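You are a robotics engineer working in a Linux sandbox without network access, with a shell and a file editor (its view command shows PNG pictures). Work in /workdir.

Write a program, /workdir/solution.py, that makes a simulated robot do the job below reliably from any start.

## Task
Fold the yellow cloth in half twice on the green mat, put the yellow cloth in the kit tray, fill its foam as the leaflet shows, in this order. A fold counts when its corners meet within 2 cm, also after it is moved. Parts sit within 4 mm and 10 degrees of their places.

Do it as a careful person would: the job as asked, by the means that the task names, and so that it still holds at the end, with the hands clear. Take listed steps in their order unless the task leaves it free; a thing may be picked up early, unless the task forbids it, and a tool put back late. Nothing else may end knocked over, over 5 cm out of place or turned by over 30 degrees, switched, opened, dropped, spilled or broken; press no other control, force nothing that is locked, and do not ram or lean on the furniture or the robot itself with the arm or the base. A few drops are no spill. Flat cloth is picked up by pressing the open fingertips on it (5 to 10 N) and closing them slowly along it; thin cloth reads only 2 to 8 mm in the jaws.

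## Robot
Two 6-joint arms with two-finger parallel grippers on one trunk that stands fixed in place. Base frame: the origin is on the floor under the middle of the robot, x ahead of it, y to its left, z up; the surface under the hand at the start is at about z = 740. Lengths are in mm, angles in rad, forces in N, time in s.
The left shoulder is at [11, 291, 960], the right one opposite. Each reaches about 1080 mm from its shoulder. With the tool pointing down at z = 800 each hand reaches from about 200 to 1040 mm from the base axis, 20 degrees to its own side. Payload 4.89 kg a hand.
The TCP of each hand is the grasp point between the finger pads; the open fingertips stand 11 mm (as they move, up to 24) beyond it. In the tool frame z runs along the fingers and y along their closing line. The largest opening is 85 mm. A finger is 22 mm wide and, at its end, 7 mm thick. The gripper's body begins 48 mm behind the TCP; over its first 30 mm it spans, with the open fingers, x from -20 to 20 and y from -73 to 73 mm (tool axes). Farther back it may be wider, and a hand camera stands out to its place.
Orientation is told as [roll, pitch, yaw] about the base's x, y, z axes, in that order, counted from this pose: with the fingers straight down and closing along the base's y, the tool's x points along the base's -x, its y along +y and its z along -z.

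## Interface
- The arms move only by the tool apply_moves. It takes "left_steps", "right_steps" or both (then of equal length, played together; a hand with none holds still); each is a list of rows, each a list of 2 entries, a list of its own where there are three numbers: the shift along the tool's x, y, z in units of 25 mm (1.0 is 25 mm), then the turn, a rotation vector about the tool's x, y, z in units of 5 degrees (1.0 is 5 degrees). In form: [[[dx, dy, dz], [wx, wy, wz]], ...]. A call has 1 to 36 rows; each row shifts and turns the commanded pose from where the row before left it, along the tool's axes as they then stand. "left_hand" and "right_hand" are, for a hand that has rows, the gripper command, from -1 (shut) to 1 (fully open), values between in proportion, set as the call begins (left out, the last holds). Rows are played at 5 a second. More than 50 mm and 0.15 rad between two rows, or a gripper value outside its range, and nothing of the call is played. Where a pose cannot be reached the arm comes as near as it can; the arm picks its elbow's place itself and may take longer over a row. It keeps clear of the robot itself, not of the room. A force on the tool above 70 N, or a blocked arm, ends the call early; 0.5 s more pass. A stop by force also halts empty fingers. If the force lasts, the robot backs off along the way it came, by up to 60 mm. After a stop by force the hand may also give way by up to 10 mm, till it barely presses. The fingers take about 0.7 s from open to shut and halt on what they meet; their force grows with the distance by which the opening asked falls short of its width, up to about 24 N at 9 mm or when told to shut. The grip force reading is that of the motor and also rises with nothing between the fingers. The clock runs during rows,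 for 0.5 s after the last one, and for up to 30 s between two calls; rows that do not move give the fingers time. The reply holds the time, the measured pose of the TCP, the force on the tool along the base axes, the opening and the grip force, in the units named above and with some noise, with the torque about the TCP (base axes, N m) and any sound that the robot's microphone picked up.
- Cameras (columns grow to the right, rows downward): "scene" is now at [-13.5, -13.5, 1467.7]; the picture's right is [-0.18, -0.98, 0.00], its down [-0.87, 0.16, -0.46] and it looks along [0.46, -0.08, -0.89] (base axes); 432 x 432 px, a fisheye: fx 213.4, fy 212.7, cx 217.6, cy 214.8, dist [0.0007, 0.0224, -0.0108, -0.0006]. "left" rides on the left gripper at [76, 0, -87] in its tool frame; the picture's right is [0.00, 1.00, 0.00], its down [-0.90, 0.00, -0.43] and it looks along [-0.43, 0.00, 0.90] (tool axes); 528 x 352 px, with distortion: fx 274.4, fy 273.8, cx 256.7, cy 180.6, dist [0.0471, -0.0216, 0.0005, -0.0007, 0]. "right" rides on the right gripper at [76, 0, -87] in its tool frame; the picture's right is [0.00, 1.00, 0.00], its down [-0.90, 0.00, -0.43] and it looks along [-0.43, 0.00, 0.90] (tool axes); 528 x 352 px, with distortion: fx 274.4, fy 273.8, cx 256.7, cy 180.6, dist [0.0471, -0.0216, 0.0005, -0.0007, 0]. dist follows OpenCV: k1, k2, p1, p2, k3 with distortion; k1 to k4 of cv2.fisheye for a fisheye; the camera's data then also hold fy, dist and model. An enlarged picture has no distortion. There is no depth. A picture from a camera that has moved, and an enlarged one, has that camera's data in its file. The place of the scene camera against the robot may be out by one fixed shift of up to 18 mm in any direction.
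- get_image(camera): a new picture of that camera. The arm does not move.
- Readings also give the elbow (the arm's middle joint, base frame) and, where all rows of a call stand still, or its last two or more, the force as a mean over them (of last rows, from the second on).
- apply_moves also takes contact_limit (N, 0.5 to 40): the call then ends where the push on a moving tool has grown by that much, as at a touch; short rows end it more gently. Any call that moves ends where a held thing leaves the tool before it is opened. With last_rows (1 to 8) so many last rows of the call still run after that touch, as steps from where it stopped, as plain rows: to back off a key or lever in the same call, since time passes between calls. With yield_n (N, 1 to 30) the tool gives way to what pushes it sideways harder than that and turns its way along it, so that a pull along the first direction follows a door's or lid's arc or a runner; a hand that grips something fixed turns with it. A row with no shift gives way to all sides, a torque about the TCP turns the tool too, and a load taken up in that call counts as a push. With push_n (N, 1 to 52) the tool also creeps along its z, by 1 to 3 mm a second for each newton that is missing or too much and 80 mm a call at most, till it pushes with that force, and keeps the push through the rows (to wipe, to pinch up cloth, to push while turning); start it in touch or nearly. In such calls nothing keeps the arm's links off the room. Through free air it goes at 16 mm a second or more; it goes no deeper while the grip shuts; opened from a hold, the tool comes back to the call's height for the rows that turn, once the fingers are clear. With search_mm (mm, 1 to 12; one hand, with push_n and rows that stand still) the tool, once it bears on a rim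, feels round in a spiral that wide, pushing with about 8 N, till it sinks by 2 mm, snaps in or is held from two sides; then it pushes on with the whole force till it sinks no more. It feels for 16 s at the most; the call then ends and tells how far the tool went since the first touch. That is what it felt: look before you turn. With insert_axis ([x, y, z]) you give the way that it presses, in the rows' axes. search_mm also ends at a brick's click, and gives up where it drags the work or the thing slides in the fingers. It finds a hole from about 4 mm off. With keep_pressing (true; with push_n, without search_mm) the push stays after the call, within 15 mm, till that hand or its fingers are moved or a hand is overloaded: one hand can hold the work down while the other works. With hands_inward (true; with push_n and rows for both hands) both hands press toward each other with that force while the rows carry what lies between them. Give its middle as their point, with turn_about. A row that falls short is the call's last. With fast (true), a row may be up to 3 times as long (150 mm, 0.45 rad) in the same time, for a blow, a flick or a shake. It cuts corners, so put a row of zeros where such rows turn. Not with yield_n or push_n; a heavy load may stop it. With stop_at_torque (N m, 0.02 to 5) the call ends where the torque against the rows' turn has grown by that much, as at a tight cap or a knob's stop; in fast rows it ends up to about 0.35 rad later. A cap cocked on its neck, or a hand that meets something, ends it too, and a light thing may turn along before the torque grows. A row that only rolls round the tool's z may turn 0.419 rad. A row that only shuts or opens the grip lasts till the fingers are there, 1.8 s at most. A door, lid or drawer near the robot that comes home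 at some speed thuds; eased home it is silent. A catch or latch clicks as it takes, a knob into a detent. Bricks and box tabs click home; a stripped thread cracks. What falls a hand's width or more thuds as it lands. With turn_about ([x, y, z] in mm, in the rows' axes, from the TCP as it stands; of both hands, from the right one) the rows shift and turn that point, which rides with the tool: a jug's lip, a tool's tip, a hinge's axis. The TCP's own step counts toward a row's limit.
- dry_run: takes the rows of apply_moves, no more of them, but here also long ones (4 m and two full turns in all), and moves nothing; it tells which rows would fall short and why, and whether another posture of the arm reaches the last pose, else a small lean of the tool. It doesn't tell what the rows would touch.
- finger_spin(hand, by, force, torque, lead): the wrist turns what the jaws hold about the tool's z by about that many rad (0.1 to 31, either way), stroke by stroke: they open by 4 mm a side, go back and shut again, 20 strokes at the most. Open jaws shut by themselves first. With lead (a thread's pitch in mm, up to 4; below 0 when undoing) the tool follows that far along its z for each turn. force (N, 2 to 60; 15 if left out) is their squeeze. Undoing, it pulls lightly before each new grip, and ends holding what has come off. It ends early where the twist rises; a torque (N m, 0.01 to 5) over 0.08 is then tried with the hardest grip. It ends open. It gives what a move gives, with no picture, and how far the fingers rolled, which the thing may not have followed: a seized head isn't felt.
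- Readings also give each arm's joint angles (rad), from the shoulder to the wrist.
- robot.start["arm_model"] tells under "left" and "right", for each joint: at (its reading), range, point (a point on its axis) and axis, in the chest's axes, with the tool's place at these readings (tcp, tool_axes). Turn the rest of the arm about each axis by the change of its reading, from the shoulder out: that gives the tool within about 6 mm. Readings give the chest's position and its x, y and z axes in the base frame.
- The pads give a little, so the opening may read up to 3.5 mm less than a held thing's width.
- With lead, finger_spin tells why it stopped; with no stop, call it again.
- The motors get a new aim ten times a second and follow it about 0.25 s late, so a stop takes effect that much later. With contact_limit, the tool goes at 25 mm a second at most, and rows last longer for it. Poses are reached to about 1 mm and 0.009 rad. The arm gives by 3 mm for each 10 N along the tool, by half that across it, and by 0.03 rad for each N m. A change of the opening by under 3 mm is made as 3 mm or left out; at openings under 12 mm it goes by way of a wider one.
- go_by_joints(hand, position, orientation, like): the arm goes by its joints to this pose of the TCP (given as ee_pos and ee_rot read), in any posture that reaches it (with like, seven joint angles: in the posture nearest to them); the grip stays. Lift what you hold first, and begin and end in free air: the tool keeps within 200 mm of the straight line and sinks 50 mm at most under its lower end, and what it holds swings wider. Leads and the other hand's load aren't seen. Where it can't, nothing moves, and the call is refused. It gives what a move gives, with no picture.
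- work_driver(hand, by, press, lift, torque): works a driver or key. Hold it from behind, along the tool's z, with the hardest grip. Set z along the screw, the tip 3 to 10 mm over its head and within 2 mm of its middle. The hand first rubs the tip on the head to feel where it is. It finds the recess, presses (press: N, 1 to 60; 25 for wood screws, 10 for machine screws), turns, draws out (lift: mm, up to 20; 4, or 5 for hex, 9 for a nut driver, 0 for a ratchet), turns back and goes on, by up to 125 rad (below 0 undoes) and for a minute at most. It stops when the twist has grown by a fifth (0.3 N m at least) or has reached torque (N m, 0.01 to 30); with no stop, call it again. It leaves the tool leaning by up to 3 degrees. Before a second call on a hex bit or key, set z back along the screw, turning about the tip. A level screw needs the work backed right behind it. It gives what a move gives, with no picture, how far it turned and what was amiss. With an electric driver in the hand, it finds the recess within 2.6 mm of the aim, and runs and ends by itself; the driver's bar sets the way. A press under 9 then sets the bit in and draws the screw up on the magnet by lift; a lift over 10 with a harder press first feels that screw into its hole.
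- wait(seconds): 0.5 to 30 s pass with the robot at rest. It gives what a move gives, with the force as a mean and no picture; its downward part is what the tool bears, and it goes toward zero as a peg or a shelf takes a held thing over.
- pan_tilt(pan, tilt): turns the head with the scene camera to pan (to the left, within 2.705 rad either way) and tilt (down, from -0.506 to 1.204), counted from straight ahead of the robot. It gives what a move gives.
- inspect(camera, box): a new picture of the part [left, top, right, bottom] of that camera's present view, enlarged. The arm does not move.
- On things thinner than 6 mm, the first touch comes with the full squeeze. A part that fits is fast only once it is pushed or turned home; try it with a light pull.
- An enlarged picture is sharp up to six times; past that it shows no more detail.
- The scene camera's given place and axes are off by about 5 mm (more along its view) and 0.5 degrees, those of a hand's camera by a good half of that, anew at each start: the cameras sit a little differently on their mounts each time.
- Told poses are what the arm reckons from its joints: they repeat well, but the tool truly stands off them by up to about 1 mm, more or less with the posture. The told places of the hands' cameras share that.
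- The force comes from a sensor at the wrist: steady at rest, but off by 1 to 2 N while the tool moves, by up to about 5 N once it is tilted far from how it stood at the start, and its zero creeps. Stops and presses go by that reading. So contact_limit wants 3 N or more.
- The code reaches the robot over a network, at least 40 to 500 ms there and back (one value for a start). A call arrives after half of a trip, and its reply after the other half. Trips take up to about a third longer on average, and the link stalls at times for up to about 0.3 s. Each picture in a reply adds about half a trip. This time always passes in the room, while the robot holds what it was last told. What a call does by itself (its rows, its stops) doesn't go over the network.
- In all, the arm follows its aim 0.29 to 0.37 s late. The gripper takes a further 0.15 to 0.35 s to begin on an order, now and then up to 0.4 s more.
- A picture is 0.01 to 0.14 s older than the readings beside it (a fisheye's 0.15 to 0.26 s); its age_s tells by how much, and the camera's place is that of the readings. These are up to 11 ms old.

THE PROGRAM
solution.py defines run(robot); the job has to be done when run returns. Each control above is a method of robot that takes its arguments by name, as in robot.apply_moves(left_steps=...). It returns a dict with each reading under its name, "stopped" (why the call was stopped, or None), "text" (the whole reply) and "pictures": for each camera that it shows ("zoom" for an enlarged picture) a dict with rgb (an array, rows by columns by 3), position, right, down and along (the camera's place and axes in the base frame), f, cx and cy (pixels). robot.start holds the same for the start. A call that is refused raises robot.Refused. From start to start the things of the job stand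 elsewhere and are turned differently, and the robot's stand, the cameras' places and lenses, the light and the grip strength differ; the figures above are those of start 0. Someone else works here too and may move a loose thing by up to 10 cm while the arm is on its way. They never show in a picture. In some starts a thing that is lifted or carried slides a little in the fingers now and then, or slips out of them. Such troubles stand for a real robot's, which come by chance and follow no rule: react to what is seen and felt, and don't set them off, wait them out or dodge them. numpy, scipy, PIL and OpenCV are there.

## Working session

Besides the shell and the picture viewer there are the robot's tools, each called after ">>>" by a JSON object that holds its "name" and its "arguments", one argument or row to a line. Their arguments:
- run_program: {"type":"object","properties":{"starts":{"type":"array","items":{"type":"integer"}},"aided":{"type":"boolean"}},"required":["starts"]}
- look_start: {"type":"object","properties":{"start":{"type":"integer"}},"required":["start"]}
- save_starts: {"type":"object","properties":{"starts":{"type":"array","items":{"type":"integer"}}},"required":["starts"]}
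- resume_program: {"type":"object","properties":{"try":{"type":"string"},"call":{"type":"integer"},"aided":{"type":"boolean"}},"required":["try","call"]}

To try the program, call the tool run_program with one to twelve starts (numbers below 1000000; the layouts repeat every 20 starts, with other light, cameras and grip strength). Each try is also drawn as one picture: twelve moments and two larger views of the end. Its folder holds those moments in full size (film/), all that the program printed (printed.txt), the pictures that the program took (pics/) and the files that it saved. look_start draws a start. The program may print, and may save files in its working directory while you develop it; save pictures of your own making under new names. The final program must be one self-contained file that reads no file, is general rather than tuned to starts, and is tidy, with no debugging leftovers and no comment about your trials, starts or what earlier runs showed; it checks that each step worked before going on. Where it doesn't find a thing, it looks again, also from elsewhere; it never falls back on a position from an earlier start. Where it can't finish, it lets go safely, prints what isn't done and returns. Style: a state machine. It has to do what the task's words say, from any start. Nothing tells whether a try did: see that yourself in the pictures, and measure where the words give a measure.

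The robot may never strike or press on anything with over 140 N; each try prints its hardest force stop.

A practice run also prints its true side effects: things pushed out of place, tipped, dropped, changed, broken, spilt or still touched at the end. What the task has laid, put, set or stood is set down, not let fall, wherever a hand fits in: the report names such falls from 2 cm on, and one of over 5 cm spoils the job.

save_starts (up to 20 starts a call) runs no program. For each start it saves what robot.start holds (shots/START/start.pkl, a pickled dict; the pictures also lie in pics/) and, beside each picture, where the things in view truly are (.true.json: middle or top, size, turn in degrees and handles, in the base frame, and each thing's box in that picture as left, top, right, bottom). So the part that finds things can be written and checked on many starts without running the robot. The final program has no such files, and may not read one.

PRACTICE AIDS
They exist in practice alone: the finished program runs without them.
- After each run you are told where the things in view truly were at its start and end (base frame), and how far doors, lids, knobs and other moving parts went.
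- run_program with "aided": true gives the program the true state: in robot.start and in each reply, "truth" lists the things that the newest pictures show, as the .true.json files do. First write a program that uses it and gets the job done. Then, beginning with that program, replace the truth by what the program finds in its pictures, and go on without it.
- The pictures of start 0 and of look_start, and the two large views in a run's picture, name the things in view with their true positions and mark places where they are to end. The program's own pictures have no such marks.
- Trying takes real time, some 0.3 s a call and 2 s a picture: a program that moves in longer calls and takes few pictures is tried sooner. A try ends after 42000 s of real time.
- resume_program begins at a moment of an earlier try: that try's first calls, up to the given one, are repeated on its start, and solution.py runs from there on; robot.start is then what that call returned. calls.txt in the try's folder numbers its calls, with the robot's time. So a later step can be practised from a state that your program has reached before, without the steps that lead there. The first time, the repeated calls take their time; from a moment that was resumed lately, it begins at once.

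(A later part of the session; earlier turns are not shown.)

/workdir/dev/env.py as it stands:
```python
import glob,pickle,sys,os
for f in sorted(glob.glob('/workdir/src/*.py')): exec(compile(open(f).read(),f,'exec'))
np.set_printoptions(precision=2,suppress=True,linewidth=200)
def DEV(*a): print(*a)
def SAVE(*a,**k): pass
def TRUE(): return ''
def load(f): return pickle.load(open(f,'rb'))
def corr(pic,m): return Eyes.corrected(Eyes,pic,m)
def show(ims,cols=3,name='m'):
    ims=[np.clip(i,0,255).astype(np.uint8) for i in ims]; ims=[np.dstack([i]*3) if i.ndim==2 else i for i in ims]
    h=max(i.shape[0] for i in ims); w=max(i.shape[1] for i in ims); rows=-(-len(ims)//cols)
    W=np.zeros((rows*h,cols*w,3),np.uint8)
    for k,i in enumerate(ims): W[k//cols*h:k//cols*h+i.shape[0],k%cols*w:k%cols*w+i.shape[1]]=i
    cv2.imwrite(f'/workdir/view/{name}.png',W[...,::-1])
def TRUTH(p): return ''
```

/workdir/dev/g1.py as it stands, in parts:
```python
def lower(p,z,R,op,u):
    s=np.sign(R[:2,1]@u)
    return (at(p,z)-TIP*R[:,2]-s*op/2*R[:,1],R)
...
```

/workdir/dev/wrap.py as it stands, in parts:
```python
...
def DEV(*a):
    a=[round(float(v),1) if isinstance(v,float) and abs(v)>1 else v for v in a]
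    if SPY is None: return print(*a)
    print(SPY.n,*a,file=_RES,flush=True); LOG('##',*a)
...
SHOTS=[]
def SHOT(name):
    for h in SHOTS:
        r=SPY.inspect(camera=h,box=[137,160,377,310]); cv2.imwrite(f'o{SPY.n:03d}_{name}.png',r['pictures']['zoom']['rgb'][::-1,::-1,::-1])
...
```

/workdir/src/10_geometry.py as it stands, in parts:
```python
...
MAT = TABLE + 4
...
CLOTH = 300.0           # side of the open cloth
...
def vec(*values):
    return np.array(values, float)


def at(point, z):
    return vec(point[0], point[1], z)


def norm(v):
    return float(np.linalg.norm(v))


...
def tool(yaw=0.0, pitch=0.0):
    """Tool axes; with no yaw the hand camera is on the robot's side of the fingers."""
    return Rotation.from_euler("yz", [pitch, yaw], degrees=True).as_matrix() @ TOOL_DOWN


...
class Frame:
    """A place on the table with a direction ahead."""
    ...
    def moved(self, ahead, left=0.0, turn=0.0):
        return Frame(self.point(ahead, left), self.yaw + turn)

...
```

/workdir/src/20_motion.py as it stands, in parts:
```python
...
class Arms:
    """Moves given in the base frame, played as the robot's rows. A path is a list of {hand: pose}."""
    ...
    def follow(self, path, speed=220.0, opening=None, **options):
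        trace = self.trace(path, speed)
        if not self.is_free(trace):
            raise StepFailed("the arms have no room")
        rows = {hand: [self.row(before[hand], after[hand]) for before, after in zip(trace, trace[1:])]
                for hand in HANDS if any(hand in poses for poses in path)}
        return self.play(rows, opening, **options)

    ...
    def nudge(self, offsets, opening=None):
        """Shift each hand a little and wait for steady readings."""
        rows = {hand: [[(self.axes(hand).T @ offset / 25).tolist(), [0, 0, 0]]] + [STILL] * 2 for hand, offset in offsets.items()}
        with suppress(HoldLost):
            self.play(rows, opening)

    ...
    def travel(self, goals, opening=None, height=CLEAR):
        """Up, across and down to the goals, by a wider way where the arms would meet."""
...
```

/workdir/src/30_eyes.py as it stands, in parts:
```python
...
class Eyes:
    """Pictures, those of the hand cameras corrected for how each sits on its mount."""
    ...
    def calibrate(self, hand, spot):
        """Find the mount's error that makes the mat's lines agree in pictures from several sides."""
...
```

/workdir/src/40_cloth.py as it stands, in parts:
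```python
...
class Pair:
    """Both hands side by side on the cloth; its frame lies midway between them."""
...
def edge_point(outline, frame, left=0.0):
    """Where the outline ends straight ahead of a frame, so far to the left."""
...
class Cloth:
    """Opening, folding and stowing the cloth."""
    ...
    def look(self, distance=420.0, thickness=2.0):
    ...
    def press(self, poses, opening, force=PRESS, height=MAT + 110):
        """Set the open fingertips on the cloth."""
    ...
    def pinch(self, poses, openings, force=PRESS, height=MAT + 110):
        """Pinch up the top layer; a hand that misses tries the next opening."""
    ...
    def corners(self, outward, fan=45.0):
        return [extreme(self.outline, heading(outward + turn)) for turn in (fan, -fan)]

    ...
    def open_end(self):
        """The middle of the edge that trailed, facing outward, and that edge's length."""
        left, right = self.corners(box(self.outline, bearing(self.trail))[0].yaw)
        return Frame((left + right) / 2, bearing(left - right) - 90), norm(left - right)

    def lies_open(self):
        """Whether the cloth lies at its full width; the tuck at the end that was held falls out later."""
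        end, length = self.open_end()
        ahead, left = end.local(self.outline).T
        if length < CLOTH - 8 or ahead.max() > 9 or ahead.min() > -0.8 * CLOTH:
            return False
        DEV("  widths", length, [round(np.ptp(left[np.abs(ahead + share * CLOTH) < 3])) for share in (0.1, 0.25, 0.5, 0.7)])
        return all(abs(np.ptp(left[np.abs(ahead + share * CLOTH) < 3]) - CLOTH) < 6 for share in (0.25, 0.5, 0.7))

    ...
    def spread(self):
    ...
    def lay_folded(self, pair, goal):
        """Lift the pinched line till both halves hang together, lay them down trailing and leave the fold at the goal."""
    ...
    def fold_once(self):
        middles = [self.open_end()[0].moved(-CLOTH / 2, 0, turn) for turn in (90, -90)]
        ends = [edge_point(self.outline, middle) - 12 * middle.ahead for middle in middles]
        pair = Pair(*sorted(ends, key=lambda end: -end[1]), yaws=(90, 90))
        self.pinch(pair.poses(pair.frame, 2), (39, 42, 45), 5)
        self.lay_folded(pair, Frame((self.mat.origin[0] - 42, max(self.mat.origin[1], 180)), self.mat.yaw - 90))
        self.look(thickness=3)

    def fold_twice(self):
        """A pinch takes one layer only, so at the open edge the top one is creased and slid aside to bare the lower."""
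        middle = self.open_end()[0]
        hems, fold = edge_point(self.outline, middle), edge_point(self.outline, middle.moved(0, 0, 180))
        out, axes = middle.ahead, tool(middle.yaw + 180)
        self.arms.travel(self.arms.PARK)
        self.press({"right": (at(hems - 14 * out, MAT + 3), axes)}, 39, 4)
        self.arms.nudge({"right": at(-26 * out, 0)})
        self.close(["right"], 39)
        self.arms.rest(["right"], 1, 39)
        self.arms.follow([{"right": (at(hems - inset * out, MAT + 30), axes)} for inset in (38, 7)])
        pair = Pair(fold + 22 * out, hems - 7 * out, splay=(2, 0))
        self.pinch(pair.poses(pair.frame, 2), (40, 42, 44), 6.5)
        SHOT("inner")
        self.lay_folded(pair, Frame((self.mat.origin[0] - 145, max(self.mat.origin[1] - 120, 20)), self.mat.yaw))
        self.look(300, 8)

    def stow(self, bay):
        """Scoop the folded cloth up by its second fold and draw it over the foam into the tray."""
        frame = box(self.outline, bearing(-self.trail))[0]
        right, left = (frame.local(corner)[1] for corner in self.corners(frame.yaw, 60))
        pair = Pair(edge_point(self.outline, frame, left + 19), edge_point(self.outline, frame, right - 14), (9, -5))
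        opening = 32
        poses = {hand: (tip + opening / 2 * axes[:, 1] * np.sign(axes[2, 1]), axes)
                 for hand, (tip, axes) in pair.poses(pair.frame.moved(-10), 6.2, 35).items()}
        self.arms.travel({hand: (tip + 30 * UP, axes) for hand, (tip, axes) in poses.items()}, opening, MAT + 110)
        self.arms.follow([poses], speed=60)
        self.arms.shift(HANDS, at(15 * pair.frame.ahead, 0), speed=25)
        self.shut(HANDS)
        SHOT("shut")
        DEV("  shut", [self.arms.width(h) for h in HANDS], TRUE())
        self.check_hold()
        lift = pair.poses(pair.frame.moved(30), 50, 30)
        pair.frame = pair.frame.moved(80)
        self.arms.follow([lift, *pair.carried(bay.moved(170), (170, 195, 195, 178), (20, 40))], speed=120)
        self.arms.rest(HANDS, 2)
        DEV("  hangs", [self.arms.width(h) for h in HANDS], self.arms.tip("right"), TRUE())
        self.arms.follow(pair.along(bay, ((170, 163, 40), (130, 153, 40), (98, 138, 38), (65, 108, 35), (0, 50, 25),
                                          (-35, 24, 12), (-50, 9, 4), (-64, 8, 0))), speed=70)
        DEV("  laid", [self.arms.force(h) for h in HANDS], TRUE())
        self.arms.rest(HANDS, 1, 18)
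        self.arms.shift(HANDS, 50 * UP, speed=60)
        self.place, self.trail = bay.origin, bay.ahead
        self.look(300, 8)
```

```bash
cd /workdir
cp src/40_cloth.py dev/cloth_v8.txt
python3 - <<'E'
import re
p='src/40_cloth.py'; s=open(p).read()
s=s.replace("if length < CLOTH - 8 or ahead.max() > 9 or ahead.min() > -0.8 * CLOTH:","if length < CLOTH - 12 or ahead.max() > 9 or ahead.min() > -0.75 * CLOTH:")
a=s.index("    def fold_twice(self):"); b=s.index("    def stow(self")
s=s[:a]+'''    def fold_twice(self):
        """A pinch takes what both fingertips bear on, so at the open edge the top layer is slid back to bare the lower."""
        middle = self.open_end()[0]
        hems, fold = edge_point(self.outline, middle), edge_point(self.outline, middle.moved(0, 0, 180))
        out, axes = middle.ahead, tool(middle.yaw + 180)
        self.arms.travel(self.arms.PARK)
        self.press({"right": (at(hems - 14 * out, MAT + 3), axes)}, 39, 4)
        self.arms.nudge({"right": at(-17 * out, 0)})
        self.arms.follow([{"right": (at(hems - inset * out, MAT + 25), axes)} for inset in (31, 10)])
        SHOT("bare")
        pair = Pair(fold + 22 * out, hems - 13.7 * out, splay=(0, 14))
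        poses = pair.poses(pair.frame, 2)
        poses["right"][0][2] += 2.7
        self.pinch(poses, (40, 42, 44), 6)
        SHOT("inner")
        self.lay_folded(pair, Frame((self.mat.origin[0] - 145, max(self.mat.origin[1] - 120, 20)), self.mat.yaw))
        self.look(300, 8)

'''+s[b:]
open(p,'w').write(s)
E
cat > dev/j2.py <<'E'
def run(robot):
    arms=Arms(robot); eyes=Eyes(robot,arms); s=int(_os.getcwd().split('start')[-1]); SHOTS.append('right')
    import glob
    if 'kit tray_top' not in SPY.truth: arms.travel(arms.PARK); robot.pan_tilt(pan=0,tilt=0.9); robot.get_image(camera='scene')
    bay=vec(*SPY.truth['kit tray_top']['top'][:2]); m=bay+[95,370]
    f=sorted(glob.glob(f'/workdir/runs/*_start{s}/mount.pkl'))
    if f: eyes.mount=_pickle.load(open(f[-1],'rb'))
    else: eyes.calibrate('left',m+vec(-90,-50)); _pickle.dump(eyes.mount,open('mount.pkl','wb'))
    c=Cloth(arms,eyes,Frame(m,0)); c.place=vec(*SPY.truth['yellow cloth']['centre'][:2])
    def apart(k): C=SPY.corners(); return max(sorted(norm(p-q) for q in C)[k] for p in C)
    c.spread(); c.fold_once(); DEV('FOLD1',apart(1))
    if apart(1)>30: return
    c.fold_twice(); DEV('FOLD2',apart(3))
    if apart(3)>60: return
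    c.stow(Frame(bay,0)); DEV('STOW',apart(3))
E
grep -n "no room\|FAILED" runs/091_start14/res.txt; tail -12 runs/091_start14/log.txt | cut -c1-200; cat runs/098_start9/res.txt
```

```text
48:207 FAILED the arms are in each other's way
     r [517.0, -345.3, 779.3] [-0.2  4.8 89.9] F[2.5, 0.0, 7.7] w3.1 g19.2
     C [[657,-361,756],[653,-354,745],[643,-356,745],[651,-346,760]] top 763 sp 20
##   laid [array([2.4, 0. , 6.9]), array([2.5, 0. , 7.7])] [[657,-361,756],[653,-354,745],[643,-356,745],[651,-346,760]] top 763 sp 20
206 t=459.2 r=2026 stow  {left_steps: 1, right_steps: 1, left_hand: -0.58, right_hand: -0.58}
     l [516.7, -228.8, 780.6] [  0.2  -9.1 -89.8] F[0.0, -0.4, 0.3] w17.7 g0.0
     r [516.9, -344.8, 781.2] [-0.1  4.8 89.9] F[0.7, 0.4, -0.8] w18.4 g0.1
     C [[652,-365,755],[648,-358,745],[638,-360,745],[647,-350,760]] top 763 sp 20
207 t=461.2 r=2031 stow  {left_steps: 6, right_steps: 6}
     l [515.6, -228.9, 824.7] [  0.2  -9.1 -89.8] F[0.1, -0.1, 0.0] w17.7 g0.0
     r [515.5, -345.1, 825.7] [-0.1  4.8 89.9] F[0.2, 1.0, -0.4] w18.4 g0.1
     C [[652,-365,755],[648,-358,745],[638,-360,745],[647,-350,760]] top 762 sp 20
## FAILED the arms are in each other's way
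5 look 43925 [303. 152.] -0.39788818359375 [[803,6,745],[506,6,752],[502,10,752],[797,4,746]] top 754 sp 301
12   pressed {'right': 2.5}
17 bare [651.4   2.9] [[803,6,745],[508,7,753],[506,11,752],[793,6,747]] top 759 sp 297
26   pressed {'left': 2.1, 'right': 3.2}
35 take [(4.1, 4.1), (4.1, 4.2)] [[788,-1,745],[522,0,752],[521,6,750],[778,1,747]] top 769 sp 267
38   hangs [1.9, 3.6] [764.1   3.6 891.1] [[779,-12,755],[744,-8,758],[749,-2,761],[779,-2,766]] top 904 sp 36
44 look 21910 [155. 149.] 0.0 [[668,-11,756],[663,-9,745],[643,-3,753],[659,-7,758]] top 766 sp 26
```

```bash
cd /workdir && cat dev/t_cloth.py; echo "def SHOT(*a): pass" >> dev/env.py; timeout 500 python3 dev/t_cloth.py 2>&1 | tail -30
```

```text
exec(open('/workdir/dev/env.py').read()); exec(open('/workdir/dev/fake.py').read())
def DEV(*a): pass
def SHOT(n): pass
def rect(c,sx,sy):
    t=np.linspace(-.5,.5,200); o=np.ones(200)/2
    return np.concatenate([np.c_[t,o],np.c_[o,-t],np.c_[-t,-o],np.c_[-o,t]])*[sx,sy]+c
for mx,my in product((675,775),(80,180)):
    print(mx,my)
    r=Fake(); a=Arms(r); a.travel(a.PARK); c=Cloth(a,None,Frame((mx,my),0)); c.look=lambda *x,**k:a.travel(a.PARK)
    try:
        for tr in (1,-1):
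            c.place=c.home.origin; c.outline=rect(c.place,260,302); c.trail=vec(tr,0); c.shake_out(); c.look()
            c.outline=rect(c.place,260,302); c.trail=vec(tr,0); c.fold_once()
        c.outline=rect(c.place,303,152); c.fold_twice(); c.outline=rect(c.place,153,151); c.stow(Frame((mx-95,my-370),0))
    except StepFailed as e:
        import traceback; print(traceback.format_exc()[-600:])
675 80
675 180
775 80
775 180
```

```bash
cd /workdir && sed -i 's/c.look=lambda \*x,\*\*k:a.travel(a.PARK)/e=Eyes(r,a); e.picture=lambda h:{}; c.look=lambda d=420,*x,**k:e.look("left",at(c.place,MAT),d)/' dev/t_cloth.py && timeout 500 python3 dev/t_cloth.py 2>&1 | tail -30 | cut -c1-150
```

```text
675 80
675 180
775 80
775 180
```

```bash
cd /workdir && cat src/*.py dev/j2.py dev/wrap.py > solution.py && python3 -c "import ast;ast.parse(open('solution.py').read())"
```

```text
(no output)
```

>>> {"name": "run_program", "arguments": {
  "starts": [4,5,6,7,8,10,11,12,13,15],
  "aided": true
}}

```text
start 4: the program ran to its end; ended at 356 s after 159 calls; force stops 0; side effects: none; picture: runs/102_start4/film.png
truly, at the start (base frame, mm): yellow cloth middle [736.0, 213.0, 761.0], its own corners [[699.0, 258.0, 745.0], [664.0, 195.0, 745.0], [850.0, 216.0, 745.0], [798.0, 338.0, 745.0]], 30% lying open; green mat top [675.0, 180.0, 744.0], turned 90.0 degrees; kit tray top [580.0, -190.0, 744.0], turned -90.0 degrees; blue spray bottle middle [733.0, -427.0, 789.0], turned -82.0 degrees; red primer bottle middle [759.0, -358.0, 774.0], turned 19.0 degrees; green wax tube middle [562.0, -344.0, 780.0], turned -133.0 degrees; pocket squeegee middle [509.0, -345.0, 789.0], turned -90.0 degrees; felt block middle [659.0, -347.0, 770.0],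 turned -109.0 degrees; kit tray middle [630.0, -190.0, 755.0], turned -90.0 degrees
truly, at the end (base frame, mm): yellow cloth middle [573.0, -182.0, 748.0], its own corners [[649.0, -223.0, 748.0], [644.0, -262.0, 745.0], [640.0, -266.0, 745.0], [646.0, -223.0, 750.0]], 29% lying open; kit tray top [580.0, -190.0, 744.0], turned -90.0 degrees; blue spray bottle middle [733.0, -427.0, 789.0], turned -82.0 degrees; red primer bottle middle [759.0, -358.0, 774.0], turned 19.0 degrees; green wax tube middle [562.0, -344.0, 780.0], turned -133.0 degrees; pocket squeegee middle [509.0, -345.0, 789.0], turned -90.0 degrees; felt block middle [659.0, -347.0, 770.0], turned -109.0 degrees; kit tray middle [630.0, -190.0, 755.0], turned -90.0 degrees; cleaning kit leaflet middle [911.0, -305.0, 873.0], turned -86.0 degrees

start 5: the program ran to its end; ended at 274 s after 136 calls; force stops 0; side effects: none; picture: runs/102_start5/film.png
truly, at the start (base frame, mm): yellow cloth middle [641.0, 194.0, 760.0], its own corners [[595.0, 226.0, 758.0], [568.0, 159.0, 745.0], [759.0, 144.0, 745.0], [742.0, 298.0, 747.0]], 32% lying open; green mat top [675.0, 180.0, 744.0], turned 90.0 degrees; kit tray top [580.0, -190.0, 744.0], turned -90.0 degrees; blue spray bottle middle [681.0, -410.0, 789.0], turned -118.0 degrees; red primer bottle middle [617.0, -355.0, 774.0], turned 105.0 degrees; green wax tube middle [765.0, -371.0, 780.0], turned 141.0 degrees; pocket squeegee middle [509.0, -345.0, 789.0], turned -90.0 degrees; felt block middle [578.0, -460.0, 770.0], turned -22.0 degrees; kit tray middle [630.0, -190.0, 755.0], turned -90.0 degrees
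truly, at the end (base frame, mm): yellow cloth middle [581.0, -190.0, 748.0], its own corners [[653.0, -262.0, 749.0], [648.0, -262.0, 745.0], [639.0, -266.0, 745.0], [652.0, -256.0, 751.0]], 27% lying open; kit tray top [580.0, -190.0, 744.0], turned -90.0 degrees; blue spray bottle middle [681.0, -410.0, 789.0], turned -118.0 degrees; red primer bottle middle [617.0, -355.0, 774.0], turned 105.0 degrees; green wax tube middle [765.0, -371.0, 780.0], turned 141.0 degrees; pocket squeegee middle [509.0, -345.0, 789.0], turned -90.0 degrees; felt block middle [578.0, -460.0, 770.0], turned -22.0 degrees; kit tray middle [630.0, -190.0, 755.0], turned -90.0 degrees; cleaning kit leaflet middle [919.0, -301.0, 873.0], turned -91.0 degrees

start 6: the program ran to its end; ended at 354 s after 154 calls; force stops 0; side effects: none; picture: runs/102_start6/film.png
truly, at the start (base frame, mm): yellow cloth middle [854.0, 152.0, 758.0], its own corners [[821.0, 198.0, 749.0], [773.0, 145.0, 745.0], [957.0, 91.0, 745.0], [954.0, 240.0, 747.0]], 35% lying open; green mat top [775.0, 80.0, 744.0], turned 90.0 degrees; kit tray top [680.0, -290.0, 744.0], turned -90.0 degrees; blue spray bottle middle [806.0, -470.0, 789.0], turned -100.0 degrees; red primer bottle middle [874.0, -468.0, 774.0], turned 58.0 degrees; green wax tube middle [722.0, -473.0, 780.0], turned -132.0 degrees; pocket squeegee middle [609.0, -445.0, 789.0], turned -90.0 degrees; felt block middle [862.0, -530.0, 770.0], turned -168.0 degrees; kit tray middle [730.0, -290.0, 755.0], turned -90.0 degrees
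truly, at the end (base frame, mm): yellow cloth middle [680.0, -290.0, 748.0], its own corners [[759.0, -359.0, 756.0], [753.0, -354.0, 745.0], [745.0, -357.0, 745.0], [727.0, -369.0, 751.0]], 27% lying open; green mat top [775.0, 80.0, 744.0], turned 90.0 degrees; kit tray top [680.0, -290.0, 744.0], turned -90.0 degrees; blue spray bottle middle [806.0, -470.0, 789.0], turned -100.0 degrees; red primer bottle middle [874.0, -468.0, 774.0], turned 58.0 degrees; green wax tube middle [722.0, -473.0, 780.0], turned -132.0 degrees; pocket squeegee middle [609.0, -445.0, 789.0], turned -90.0 degrees; felt block middle [862.0, -530.0, 770.0], turned -168.0 degrees; kit tray middle [730.0, -290.0, 755.0], turned -90.0 degrees; cleaning kit leaflet middle [1014.0, -390.0, 873.0], turned -90.0 degrees
truly, parts that move: mailer right inner wall turns from 90 (shut) to 0 (open) degrees: 0 at the start, 0 to 0 on the way, 0 at the end

start 7: the program ran to its end; ended at 333 s after 160 calls; force stops 0; side effects: none; picture: runs/102_start7/film.png
truly, at the start (base frame, mm): yellow cloth middle [765.0, 146.0, 757.0], its own corners [[730.0, 194.0, 753.0], [685.0, 139.0, 745.0], [878.0, 97.0, 745.0], [870.0, 256.0, 746.0]], 40% lying open; green mat top [775.0, 130.0, 744.0], turned 90.0 degrees; kit tray top [680.0, -240.0, 744.0], turned -90.0 degrees; blue spray bottle middle [670.0, -499.0, 789.0], turned -94.0 degrees; red primer bottle middle [824.0, -427.0, 774.0], turned 78.0 degrees; green wax tube middle [504.0, -442.0, 780.0], turned 160.0 degrees; pocket squeegee middle [609.0, -395.0, 789.0], turned -90.0 degrees; felt block middle [756.0, -433.0, 770.0], turned 24.0 degrees; kit tray middle [730.0, -240.0, 755.0], turned -90.0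 degrees
truly, at the end (base frame, mm): yellow cloth middle [672.0, -239.0, 749.0], its own corners [[734.0, -287.0, 749.0], [755.0, -312.0, 745.0], [745.0, -320.0, 745.0], [734.0, -286.0, 750.0]], 29% lying open; green mat top [775.0, 130.0, 744.0], turned 90.0 degrees; kit tray top [680.0, -240.0, 744.0], turned -90.0 degrees; blue spray bottle middle [670.0, -499.0, 789.0], turned -94.0 degrees; red primer bottle middle [824.0, -427.0, 774.0], turned 78.0 degrees; green wax tube middle [504.0, -442.0, 780.0], turned 160.0 degrees; pocket squeegee middle [609.0, -395.0, 789.0], turned -90.0 degrees; felt block middle [756.0, -433.0, 770.0], turned 24.0 degrees; kit tray middle [730.0, -240.0, 755.0], turned -90.0 degrees; cleaning kit leaflet middle [1034.0, -335.0, 873.0], turned -90.0 degrees

start 8: the program ran to its end; ended at 332 s after 150 calls; force stops 0; side effects: none; picture: runs/102_start8/film.png
truly, at the start (base frame, mm): yellow cloth middle [698.0, 249.0, 759.0], its own corners [[672.0, 286.0, 745.0], [611.0, 240.0, 745.0], [788.0, 169.0, 745.0], [808.0, 329.0, 745.0]], 37% lying open; green mat top [725.0, 130.0, 744.0], turned 90.0 degrees; kit tray top [630.0, -240.0, 744.0], turned -90.0 degrees; blue spray bottle middle [698.0, -439.0, 789.0], turned -10.0 degrees; red primer bottle middle [774.0, -457.0, 774.0], turned -23.0 degrees; green wax tube middle [704.0, -530.0, 780.0], turned -162.0 degrees; pocket squeegee middle [559.0, -395.0, 789.0], turned -90.0 degrees; felt block middle [633.0, -402.0, 770.0], turned 83.0 degrees
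truly, at the end (base frame, mm): yellow cloth middle [693.0, 41.0, 747.0], its own corners [[548.0, 181.0, 747.0], [559.0, -68.0, 754.0], [750.0, -90.0, 757.0], [763.0, 187.0, 748.0]], 77% lying open; green mat top [725.0, 130.0, 744.0], turned 90.0 degrees; kit tray top [630.0, -240.0, 744.0], turned -90.0 degrees; kit tray middle [680.0, -240.0, 755.0], turned -90.0 degrees; cleaning kit leaflet middle [973.0, -351.0, 873.0], turned -91.0 degrees

start 10: the program ran to its end; ended at 257 s after 113 calls; force stops 0; side effects: none; picture: runs/102_start10/film.png
truly, at the start (base frame, mm): yellow cloth middle [765.0, 160.0, 759.0], its own corners [[732.0, 224.0, 764.0], [683.0, 152.0, 745.0], [863.0, 86.0, 745.0], [898.0, 235.0, 745.0]], 36% lying open; green mat top [725.0, 130.0, 744.0], turned 90.0 degrees; kit tray top [630.0, -240.0, 744.0], turned -90.0 degrees; blue spray bottle middle [762.0, -516.0, 789.0], turned 160.0 degrees; red primer bottle middle [791.0, -411.0, 774.0], turned -31.0 degrees; green wax tube middle [669.0, -463.0, 780.0], turned -139.0 degrees; pocket squeegee middle [559.0, -395.0, 789.0], turned -90.0 degrees; felt block middle [852.0, -409.0, 770.0], turned 109.0 degrees; kit tray middle [680.0, -240.0, 755.0], turned -90.0 degrees
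truly, at the end (base frame, mm): yellow cloth middle [630.0, -243.0, 748.0], its own corners [[701.0, -320.0, 749.0], [700.0, -311.0, 745.0], [698.0, -305.0, 745.0], [683.0, -320.0, 752.0]], 27% lying open; green mat top [725.0, 130.0, 744.0], turned 90.0 degrees; kit tray top [630.0, -240.0, 744.0], turned -90.0 degrees; blue spray bottle middle [762.0, -516.0, 789.0], turned 160.0 degrees; red primer bottle middle [791.0, -411.0, 774.0], turned -31.0 degrees; green wax tube middle [669.0, -463.0, 780.0], turned -139.0 degrees; pocket squeegee middle [559.0, -395.0, 789.0], turned -90.0 degrees; felt block middle [852.0, -409.0, 770.0], turned 109.0 degrees; kit tray middle [680.0, -240.0, 755.0], turned -90.0 degrees; cleaning kit leaflet middle [984.0, -335.0, 873.0], turned -90.0 degrees

start 11: the program ran to its end; ended at 364 s after 183 calls; force stops 0; side effects: none; picture: runs/102_start11/film.png
truly, at the start (base frame, mm): yellow cloth middle [712.0, 268.0, 760.0], its own corners [[697.0, 321.0, 745.0], [642.0, 253.0, 745.0], [825.0, 234.0, 745.0], [802.0, 373.0, 745.0]], 31% lying open; green mat top [725.0, 180.0, 744.0], turned 90.0 degrees; kit tray top [630.0, -190.0, 744.0], turned -90.0 degrees; blue spray bottle middle [753.0, -392.0, 789.0], turned 173.0 degrees; red primer bottle middle [735.0, -325.0, 774.0], turned 180.0 degrees; green wax tube middle [492.0, -222.0, 780.0], turned -61.0 degrees; pocket squeegee middle [559.0, -345.0, 789.0], turned -90.0 degrees; felt block middle [501.0, -461.0, 770.0], turned -5.0 degrees; kit tray middle [680.0, -190.0, 755.0], turned -90.0 degrees
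truly, at the end (base frame, mm): yellow cloth middle [631.0, -187.0, 748.0], its own corners [[706.0, -258.0, 751.0], [703.0, -253.0, 745.0], [695.0, -257.0, 745.0], [701.0, -255.0, 752.0]], 26% lying open; green mat top [725.0, 180.0, 744.0], turned 90.0 degrees; kit tray top [630.0, -190.0, 744.0], turned -90.0 degrees; blue spray bottle middle [753.0, -392.0, 789.0], turned 173.0 degrees; red primer bottle middle [735.0, -325.0, 774.0], turned 180.0 degrees; green wax tube middle [492.0, -222.0, 780.0], turned -61.0 degrees; pocket squeegee middle [559.0, -345.0, 789.0], turned -90.0 degrees; felt block middle [501.0, -461.0, 770.0], turned -5.0 degrees; kit tray middle [680.0, -190.0, 755.0], turned -90.0 degrees; cleaning kit leaflet middle [947.0, -314.0, 873.0], turned -89.0 degrees

start 12: the program ran to its end; ended at 369 s after 155 calls; force stops 0; side effects: none; picture: runs/102_start12/film.png
truly, at the start (base frame, mm): yellow cloth middle [701.0, 238.0, 763.0], its own corners [[696.0, 281.0, 745.0], [611.0, 266.0, 745.0], [772.0, 154.0, 745.0], [843.0, 282.0, 746.0]], 33% lying open; green mat top [675.0, 180.0, 744.0], turned 90.0 degrees; kit tray top [580.0, -190.0, 744.0], turned -90.0 degrees; blue spray bottle middle [337.0, -281.0, 789.0], turned 79.0 degrees; red primer bottle middle [458.0, -436.0, 774.0], turned 142.0 degrees; green wax tube middle [650.0, -427.0, 780.0], turned 102.0 degrees; pocket squeegee middle [509.0, -345.0, 789.0], turned -90.0 degrees; felt block middle [695.0, -379.0, 770.0], turned -166.0 degrees; kit tray middle [630.0, -190.0, 755.0], turned -90.0 degrees
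truly, at the end (base frame, mm): yellow cloth middle [646.0, 87.0, 750.0], its own corners [[501.0, 203.0, 745.0], [519.0, 63.0, 758.0], [770.0, 73.0, 745.0], [717.0, 207.0, 746.0]], 60% lying open; green mat top [675.0, 180.0, 744.0], turned 90.0 degrees; kit tray top [580.0, -190.0, 744.0], turned -90.0 degrees; blue spray bottle middle [337.0, -281.0, 789.0], turned 79.0 degrees; kit tray middle [630.0, -190.0, 755.0], turned -90.0 degrees; cleaning kit leaflet middle [902.0, -343.0, 873.0], turned -91.0 degrees

start 13: the program ran to its end; ended at 237 s after 109 calls; force stops 0; side effects: none; picture: runs/102_start13/film.png
truly, at the start (base frame, mm): yellow cloth middle [730.0, 157.0, 758.0], its own corners [[719.0, 199.0, 748.0], [652.0, 179.0, 745.0], [799.0, 52.0, 746.0], [872.0, 191.0, 746.0]], 34% lying open; kit tray top [630.0, -190.0, 744.0], turned -90.0 degrees; blue spray bottle middle [454.0, -323.0, 789.0], turned 55.0 degrees; red primer bottle middle [794.0, -337.0, 774.0], turned -56.0 degrees; green wax tube middle [622.0, -387.0, 780.0], turned 159.0 degrees; pocket squeegee middle [559.0, -345.0, 789.0], turned -90.0 degrees; felt block middle [703.0, -481.0, 770.0], turned -176.0 degrees; kit tray middle [680.0, -190.0, 755.0], turned -90.0 degrees; cleaning kit leaflet middle [976.0, -302.0, 873.0], turned -92.0 degrees
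truly, at the end (base frame, mm): yellow cloth middle [628.0, -194.0, 748.0], its own corners [[698.0, -271.0, 748.0], [694.0, -268.0, 745.0], [681.0, -269.0, 745.0], [695.0, -260.0, 759.0]], 26% lying open; green mat top [725.0, 180.0, 744.0], turned 90.0 degrees; kit tray top [630.0, -190.0, 744.0], turned -90.0 degrees; blue spray bottle middle [454.0, -323.0, 789.0], turned 55.0 degrees; red primer bottle middle [794.0, -337.0, 774.0], turned -56.0 degrees; green wax tube middle [622.0, -387.0, 780.0], turned 159.0 degrees; pocket squeegee middle [559.0, -345.0, 789.0], turned -90.0 degrees; felt block middle [703.0, -481.0, 770.0], turned -176.0 degrees; kit tray middle [680.0, -190.0, 755.0], turned -90.0 degrees; cleaning kit leaflet middle [976.0, -302.0, 873.0], turned -92.0 degrees

start 15: the program ran to its end; ended at 194 s after 89 calls; force stops 0; side effects: none; picture: runs/102_start15/film.png
truly, at the start (base frame, mm): yellow cloth middle [758.0, 174.0, 758.0], its own corners [[750.0, 235.0, 745.0], [679.0, 204.0, 745.0], [842.0, 91.0, 745.0], [882.0, 226.0, 746.0]], 36% lying open; green mat top [725.0, 80.0, 744.0], turned 90.0 degrees; kit tray top [630.0, -290.0, 744.0], turned -90.0 degrees; blue spray bottle middle [612.0, -525.0, 789.0], turned -91.0 degrees; red primer bottle middle [650.0, -459.0, 774.0], turned -43.0 degrees; green wax tube middle [695.0, -547.0, 780.0], turned 94.0 degrees; pocket squeegee middle [559.0, -445.0, 789.0], turned -90.0 degrees; felt block middle [394.0, -405.0, 770.0], turned -21.0 degrees; kit tray middle [680.0, -290.0, 755.0], turned -90.0 degrees; cleaning kit leaflet middle [961.0, -400.0, 873.0], turned -93.0 degrees
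truly, at the end (base frame, mm): yellow cloth middle [625.0, -293.0, 749.0], its own corners [[682.0, -384.0, 745.0], [699.0, -358.0, 745.0], [694.0, -361.0, 746.0], [684.0, -354.0, 752.0]], 27% lying open; green mat top [725.0, 80.0, 744.0], turned 90.0 degrees; kit tray top [630.0, -290.0, 744.0], turned -90.0 degrees; blue spray bottle middle [612.0, -525.0, 789.0], turned -91.0 degrees; red primer bottle middle [650.0, -459.0, 774.0], turned -43.0 degrees; green wax tube middle [695.0, -547.0, 780.0], turned 94.0 degrees; pocket squeegee middle [559.0, -445.0, 789.0], turned -90.0 degrees; felt block middle [394.0, -405.0, 770.0], turned -21.0 degrees; kit tray middle [680.0, -290.0, 755.0], turned -90.0 degrees; cleaning kit leaflet middle [961.0, -400.0, 873.0], turned -93.0 degrees
```

```bash
cd /workdir; cat > dev/cl.sh <<'E'
#!/bin/bash
# compact cloth log from the last flat look on
n=${1:-$(ls runs | tail -1 | cut -d_ -f1)}
for d in $(ls -d runs/${n}_* | sort -V); do echo "== ${d#runs/} lifts $(grep -c ' gap ' $d/res.txt)"; k=$(grep -n " gap " $d/res.txt | tail -1 | cut -d: -f1); tail -n +$((k+1)) $d/res.txt | grep -v "pressed\|widths\|laid" | sed -e "s/'left': //; s/'right': //; s/\],\[/ /g; s/,7\([4-9][0-9]\)/,\1/g; s/ top 7/ t/; s/\] \[[0-9. -]*\] /] /" | tr -d "[]{}()" | tr -s ' ' | cut -c1-110; done
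E
chmod +x dev/cl.sh; dev/cl.sh
```

```text
== 102_start4 lifts 3
90 look 76356 259. 305. 0.0 501,259,58 499,-28,45 710,-35,45 714,256,53 t61 sp 361
104 take 2.4, 23.0, 2.4, 22.3 519,261,57 517,-29,45 710,-35,45 713,258,49 t60 sp 352
107 hangs 2.4, 2.4 781,-47,61 495,-63,64 484,-65,63 776,-55,68 top 902 sp 298
113 look 45194 305. 154. -0.2122039794921875 782,46,45 491,52,53 485,52,58 779,47,47 t58 sp 297
113 FOLD1 7.8
136 take 2.4, 23.1, 4.8, 22.5 767,43,45 501,50,54 498,54,52 759,48,47 t74 sp 269
140 hangs 1.9, 3.2 778,36,61 763,1,57 764,3,55 785,39,68 top 904 sp 45
146 look 23586 153. 171. 0.0 665,19,48 665,-7,45 659,-6,45 665,20,50 t69 sp 27
146 FOLD2 27.5
151 shut 3.5, 4.0 666,22,48 665,-7,45 659,-6,45 665,24,50 t75 sp 31
153 hangs 3.2, 3.5 769,-219,83 757,-254,84 755,-261,83 770,-218,95 top 934 sp 47
159 look 24590 157. 176. 0.0 649,-223,48 644,-262,45 640,-266,45 646,-223,50 t62 sp 44
159 STOW 44.0
== 102_start5 lifts 3
71 look 74518 255. 304. 2.8 497,245,45 515,-49,45 716,-40,45 709,255,45 t57 sp 361
81 take 2.6, 29.3, 2.6, 28.6 515,246,45 534,-49,45 715,-40,45 709,255,45 t60 sp 351
84 hangs 2.6, 2.6 787,-64,59 496,-67,65 486,-70,62 781,-63,62 top 902 sp 301
90 look 44413 303. 152. -0.2162017822265625 785,46,45 490,51,50 486,48,54 779,46,47 t54 sp 299
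90 FOLD1 6.4
113 take 1.9, 28.7, 4.5, 5.6 769,40,45 505,45,52 502,51,51 760,45,47 t69 sp 267
117 hangs 1.9, 3.8 790,-3,55 748,5,60 747,0,59 779,7,63 top 905 sp 43
123 look 22028 155. 149. 0.0 669,-9,50 666,-5,45 656,-11,45 662,-1,51 t63 sp 14
123 FOLD2 14.1
128 shut 1.9, 2.9 670,-9,51 666,-6,45 657,-11,45 665,-1,52 t66 sp 15
130 hangs 1.9, 2.9 777,-255,79 748,-249,81 749,-260,84 775,-251,86 top 926 sp 30
136 look 22030 153. 152. -1.2 653,-262,49 648,-262,45 639,-266,45 652,-256,51 t61 sp 17
136 STOW 17.5
== 102_start6 lifts 3
87 look 74265 258. 305. 1.6 570,162,45 589,-125,45 793,-117,45 785,168,45 t59 sp 357
101 take 2.3, 24.9, 2.3, 24.7 586,163,45 606,-130,45 793,-117,45 785,168,45 t63 sp 348
104 hangs 2.3, 2.3 883,-61,56 595,-57,62 587,-53,68 875,-62,62 top 903 sp 296
110 look 44404 303. 151. 0.0 885,45,45 591,49,53 584,55,54 877,45,47 t57 sp 301
110 FOLD1 9.3
131 take 2.3, 25.0, 2.6, 25.0 868,39,45 608,46,54 602,50,53 851,42,47 t75 sp 266
135 hangs 2.0, 2.3 895,-57,63 857,-45,60 857,-39,60 888,-55,88 top 912 sp 45
141 look 22460 155. 154. -2.0 763,-57,52 764,-47,45 760,-48,45 741,-55,52 t65 sp 25
141 FOLD2 25.3
146 shut 2.3, 2.3 763,-57,53 764,-47,45 760,-48,45 743,-55,52 t68 sp 24
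148 hangs 2.3, 2.3 873,-354,72 857,-352,74 856,-350,72 862,-364,806 top 929 sp 37
154 look 23410 161. 161. 1.4 759,-359,56 753,-354,45 745,-357,45 727,-369,51 t70 sp 34
154 STOW 33.9
== 102_start7 lifts 3
93 look 74316 256. 303. 1.1 573,194,45 589,-95,45 800,-85,45 788,202,45 t64 sp 360
106 take 2.3, 30.4, 2.3, 30.2 592,196,45 609,-96,45 800,-85,45 788,202,45 t63 sp 350
109 hangs 2.3, 2.3 884,-60,56 599,-65,61 585,-64,69 877,-61,62 top 902 sp 299
115 look 44368 305. 151. -0.42598724365234375 886,47,46 596,50,54 586,56,56 879,46,47 t56 sp 300
115 FOLD1 11.8
137 take 2.3, 30.8, 3.6, 4.4 870,40,46 612,47,55 605,52,52 859,42,47 t70 sp 265
141 hangs 2.1, 3.1 880,-22,63 859,-44,65 860,-39,59 881,-16,74 top 906 sp 37
147 look 22563 152. 165. 0.0 764,-27,52 763,-47,45 761,-46,45 762,-27,53 t70 sp 22
147 FOLD2 21.6
152 shut 2.1, 3.6 759,-30,51 763,-47,45 761,-46,45 755,-30,53 t70 sp 20
154 hangs 2.1, 3.6 873,-294,99 863,-308,78 861,-313,77 872,-290,808 top 931 sp 40
160 look 23960 161. 175. -1.9 734,-287,49 755,-312,45 745,-320,45 734,-286,50 t74 sp 36
160 STOW 36.1
== 102_start8 lifts 7
150 FAILED the cloth does not lie open
== 102_start10 lifts 2
47 look 72902 256. 305. 1.5 628,200,45 610,-92,49 821,-82,45 809,207,45 t58 sp 359
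59 take 2.0, 32.2, 2.4, 33.1 628,200,45 610,-91,51 803,-84,45 789,207,45 t61 sp 348
62 hangs 2.0, 2.4 835,-59,59 543,-66,61 536,-68,63 827,-72,64 top 901 sp 299
68 look 44580 305. 152. 0.22381049394607544 836,49,45 544,50,53 538,50,57 828,50,48 t61 sp 298
68 FOLD1 8.6
90 take 2.0, 33.0, 2.0, 32.6 818,39,45 558,44,53 557,48,52 804,42,47 t72 sp 261
94 hangs 2.0, 1.5 844,-56,61 794,-39,60 799,-33,57 840,-36,65 top 904 sp 53
100 look 22125 153. 154. 0.0 715,-54,49 714,-44,45 716,-36,45 712,-38,53 t67 sp 18
100 FOLD2 18.5
105 shut 2.0, 2.9 718,-54,51 715,-44,45 716,-36,45 710,-39,55 t70 sp 19
107 hangs 2.0, 2.9 820,-313,82 800,-301,81 803,-295,77 819,-312,808 top 930 sp 39
113 look 22638 154. 159. 0.0 701,-320,49 700,-311,45 698,-305,45 683,-320,52 t63 sp 22
113 STOW 22.3
== 102_start11 lifts 4
116 look 74245 258. 302. -3.0 613,250,45 598,-40,50 803,-61,50 823,232,45 t61 sp 364
128 take 2.4, 30.7, 2.0, 31.1 613,250,45 599,-40,51 784,-64,49 807,230,45 t66 sp 358
131 hangs 2.4, 2.0 828,-62,57 542,-51,74 533,-67,63 826,-63,63 top 904 sp 295
137 look 44069 305. 152. 0.6273009777069092 829,45,45 539,64,55 534,50,55 827,47,47 t61 sp 295
137 FOLD1 14.9
160 take 3.2, 26.3, 4.4, 30.5 816,47,45 554,63,56 550,53,57 810,51,47 t71 sp 266
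164 hangs 2.0, 4.0 825,-2,54 806,8,61 803,4,57 828,3,64 top 904 sp 26
170 look 22399 156. 150. 0.6030911803245544 719,-4,51 717,2,45 712,-3,45 713,1,52 t59 sp 9
170 FOLD2 9.3
175 shut 2.0, 3.2 719,-4,51 717,2,45 712,-3,45 714,1,53 t65 sp 9
177 hangs 2.0, 2.8 817,-260,79 802,-252,82 801,-255,81 818,-260,92 top 928 sp 21
183 look 22592 155. 151. 1.3 706,-258,51 703,-253,45 695,-257,45 701,-255,52 t61 sp 13
183 STOW 12.6
== 102_start12 lifts 7
155 FAILED the cloth does not lie open
== 102_start13 lifts 2
47 look 70308 245. 301. -0.20389556884765625 622,251,45 610,-42,48 801,-37,50 801,250,56 t62 sp 349
58 take 2.3, 32.6, 2.3, 33.1 622,252,45 610,-42,47 782,-42,50 782,248,57 t64 sp 337
61 hangs 2.3, 2.3 830,-64,57 541,-67,61 541,-75,66 827,-73,68 top 901 sp 289
67 look 43512 297. 153. 0.0 833,46,45 540,49,52 539,53,57 828,53,58 t62 sp 294
67 FOLD1 15.6
86 take 2.0, 33.1, 3.2, 32.4 819,48,45 557,43,52 558,51,57 809,58,58 t72 sp 262
90 hangs 2.0, 2.9 838,-6,58 808,-4,56 800,3,62 841,8,64 top 903 sp 41
96 look 22012 154. 150. 0.6585432291030884 718,-10,49 717,-5,45 709,-4,45 712,3,61 t63 sp 19
96 FOLD2 18.7
101 shut 2.0, 2.9 719,-10,49 717,-5,45 709,-4,45 713,3,61 t69 sp 19
103 hangs 2.0, 2.3 826,-255,76 807,-255,78 801,-256,86 831,-243,87 top 925 sp 33
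109 look 21938 153. 150. -3.3 698,-271,48 694,-268,45 681,-269,45 695,-260,59 t63 sp 22
109 STOW 21.7
== 102_start15 lifts 1
25 look 72356 255. 306. -7.0 577,188,45 544,-100,45 745,-124,51 772,156,45 t67 sp 354
38 take 2.3, 27.9, 2.3, 27.5 596,188,45 561,-105,45 744,-121,49 771,156,45 t64 sp 343
41 hangs 2.3, 2.3 836,-61,57 547,-54,59 540,-50,64 829,-62,67 top 903 sp 296
47 look 44228 304. 152. -0.39650726318359375 836,46,45 544,50,53 532,50,51 828,51,47 t56 sp 304
47 FOLD1 12.2
66 take 2.1, 27.7, 2.1, 27.6 812,34,45 555,49,54 549,54,48 798,43,47 t72 sp 264
70 hangs 2.1, 2.1 844,-57,60 810,-47,58 796,-37,55 842,-31,62 top 902 sp 52
76 look 21640 149. 155. 0.0 716,-59,51 716,-48,46 714,-50,45 717,-32,53 t67 sp 27
76 FOLD2 27.1
81 shut 2.7, 3.1 712,-62,51 716,-48,46 714,-50,45 712,-37,53 t72 sp 25
83 hangs 2.7, 3.1 824,-382,805 813,-358,81 812,-355,83 824,-355,806 top 932 sp 37
89 look 22571 150. 170. -1.6 682,-384,45 699,-358,45 694,-361,46 684,-354,52 t70 sp 31
89 STOW 31.1
```

```bash
cd /workdir; cat dev/mont.py; f=""; for s in 4 6 7 15; do f="$f $(ls runs/102_start$s/o*_inner.png) $(ls runs/102_start$s/o*look.png | tail -2)"; done; python3 dev/mont.py 3 420 $f
```

```text
import sys,glob,os
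from PIL import Image, ImageDraw
def mont(fs,out,cols=3,w=528):
    ims=[Image.open(f).convert('RGB') for f in fs]
    ims=[i.resize((w,int(i.height*w/i.width)),Image.LANCZOS) for i in ims]
    rows=[ims[i:i+cols] for i in range(0,len(ims),cols)]
    H=sum(max(i.height for i in r) for r in rows)
    W=Image.new('RGB',(w*cols,H)); y=0; k=0; d=ImageDraw.Draw(W)
    for r in rows:
        for j,i in enumerate(r):
            W.paste(i,(j*w,y)); d.text((j*w+3,y+3),'/'.join(fs[k].split('/')[1:]).replace('pics/',''),fill=(255,0,0)); k+=1
        y+=max(i.height for i in r)
    W.save(out)
if __name__=='__main__':
    cols=int(sys.argv[1]); w=int(sys.argv[2]); mont(sys.argv[3:],'view/m.png',cols,w)
```

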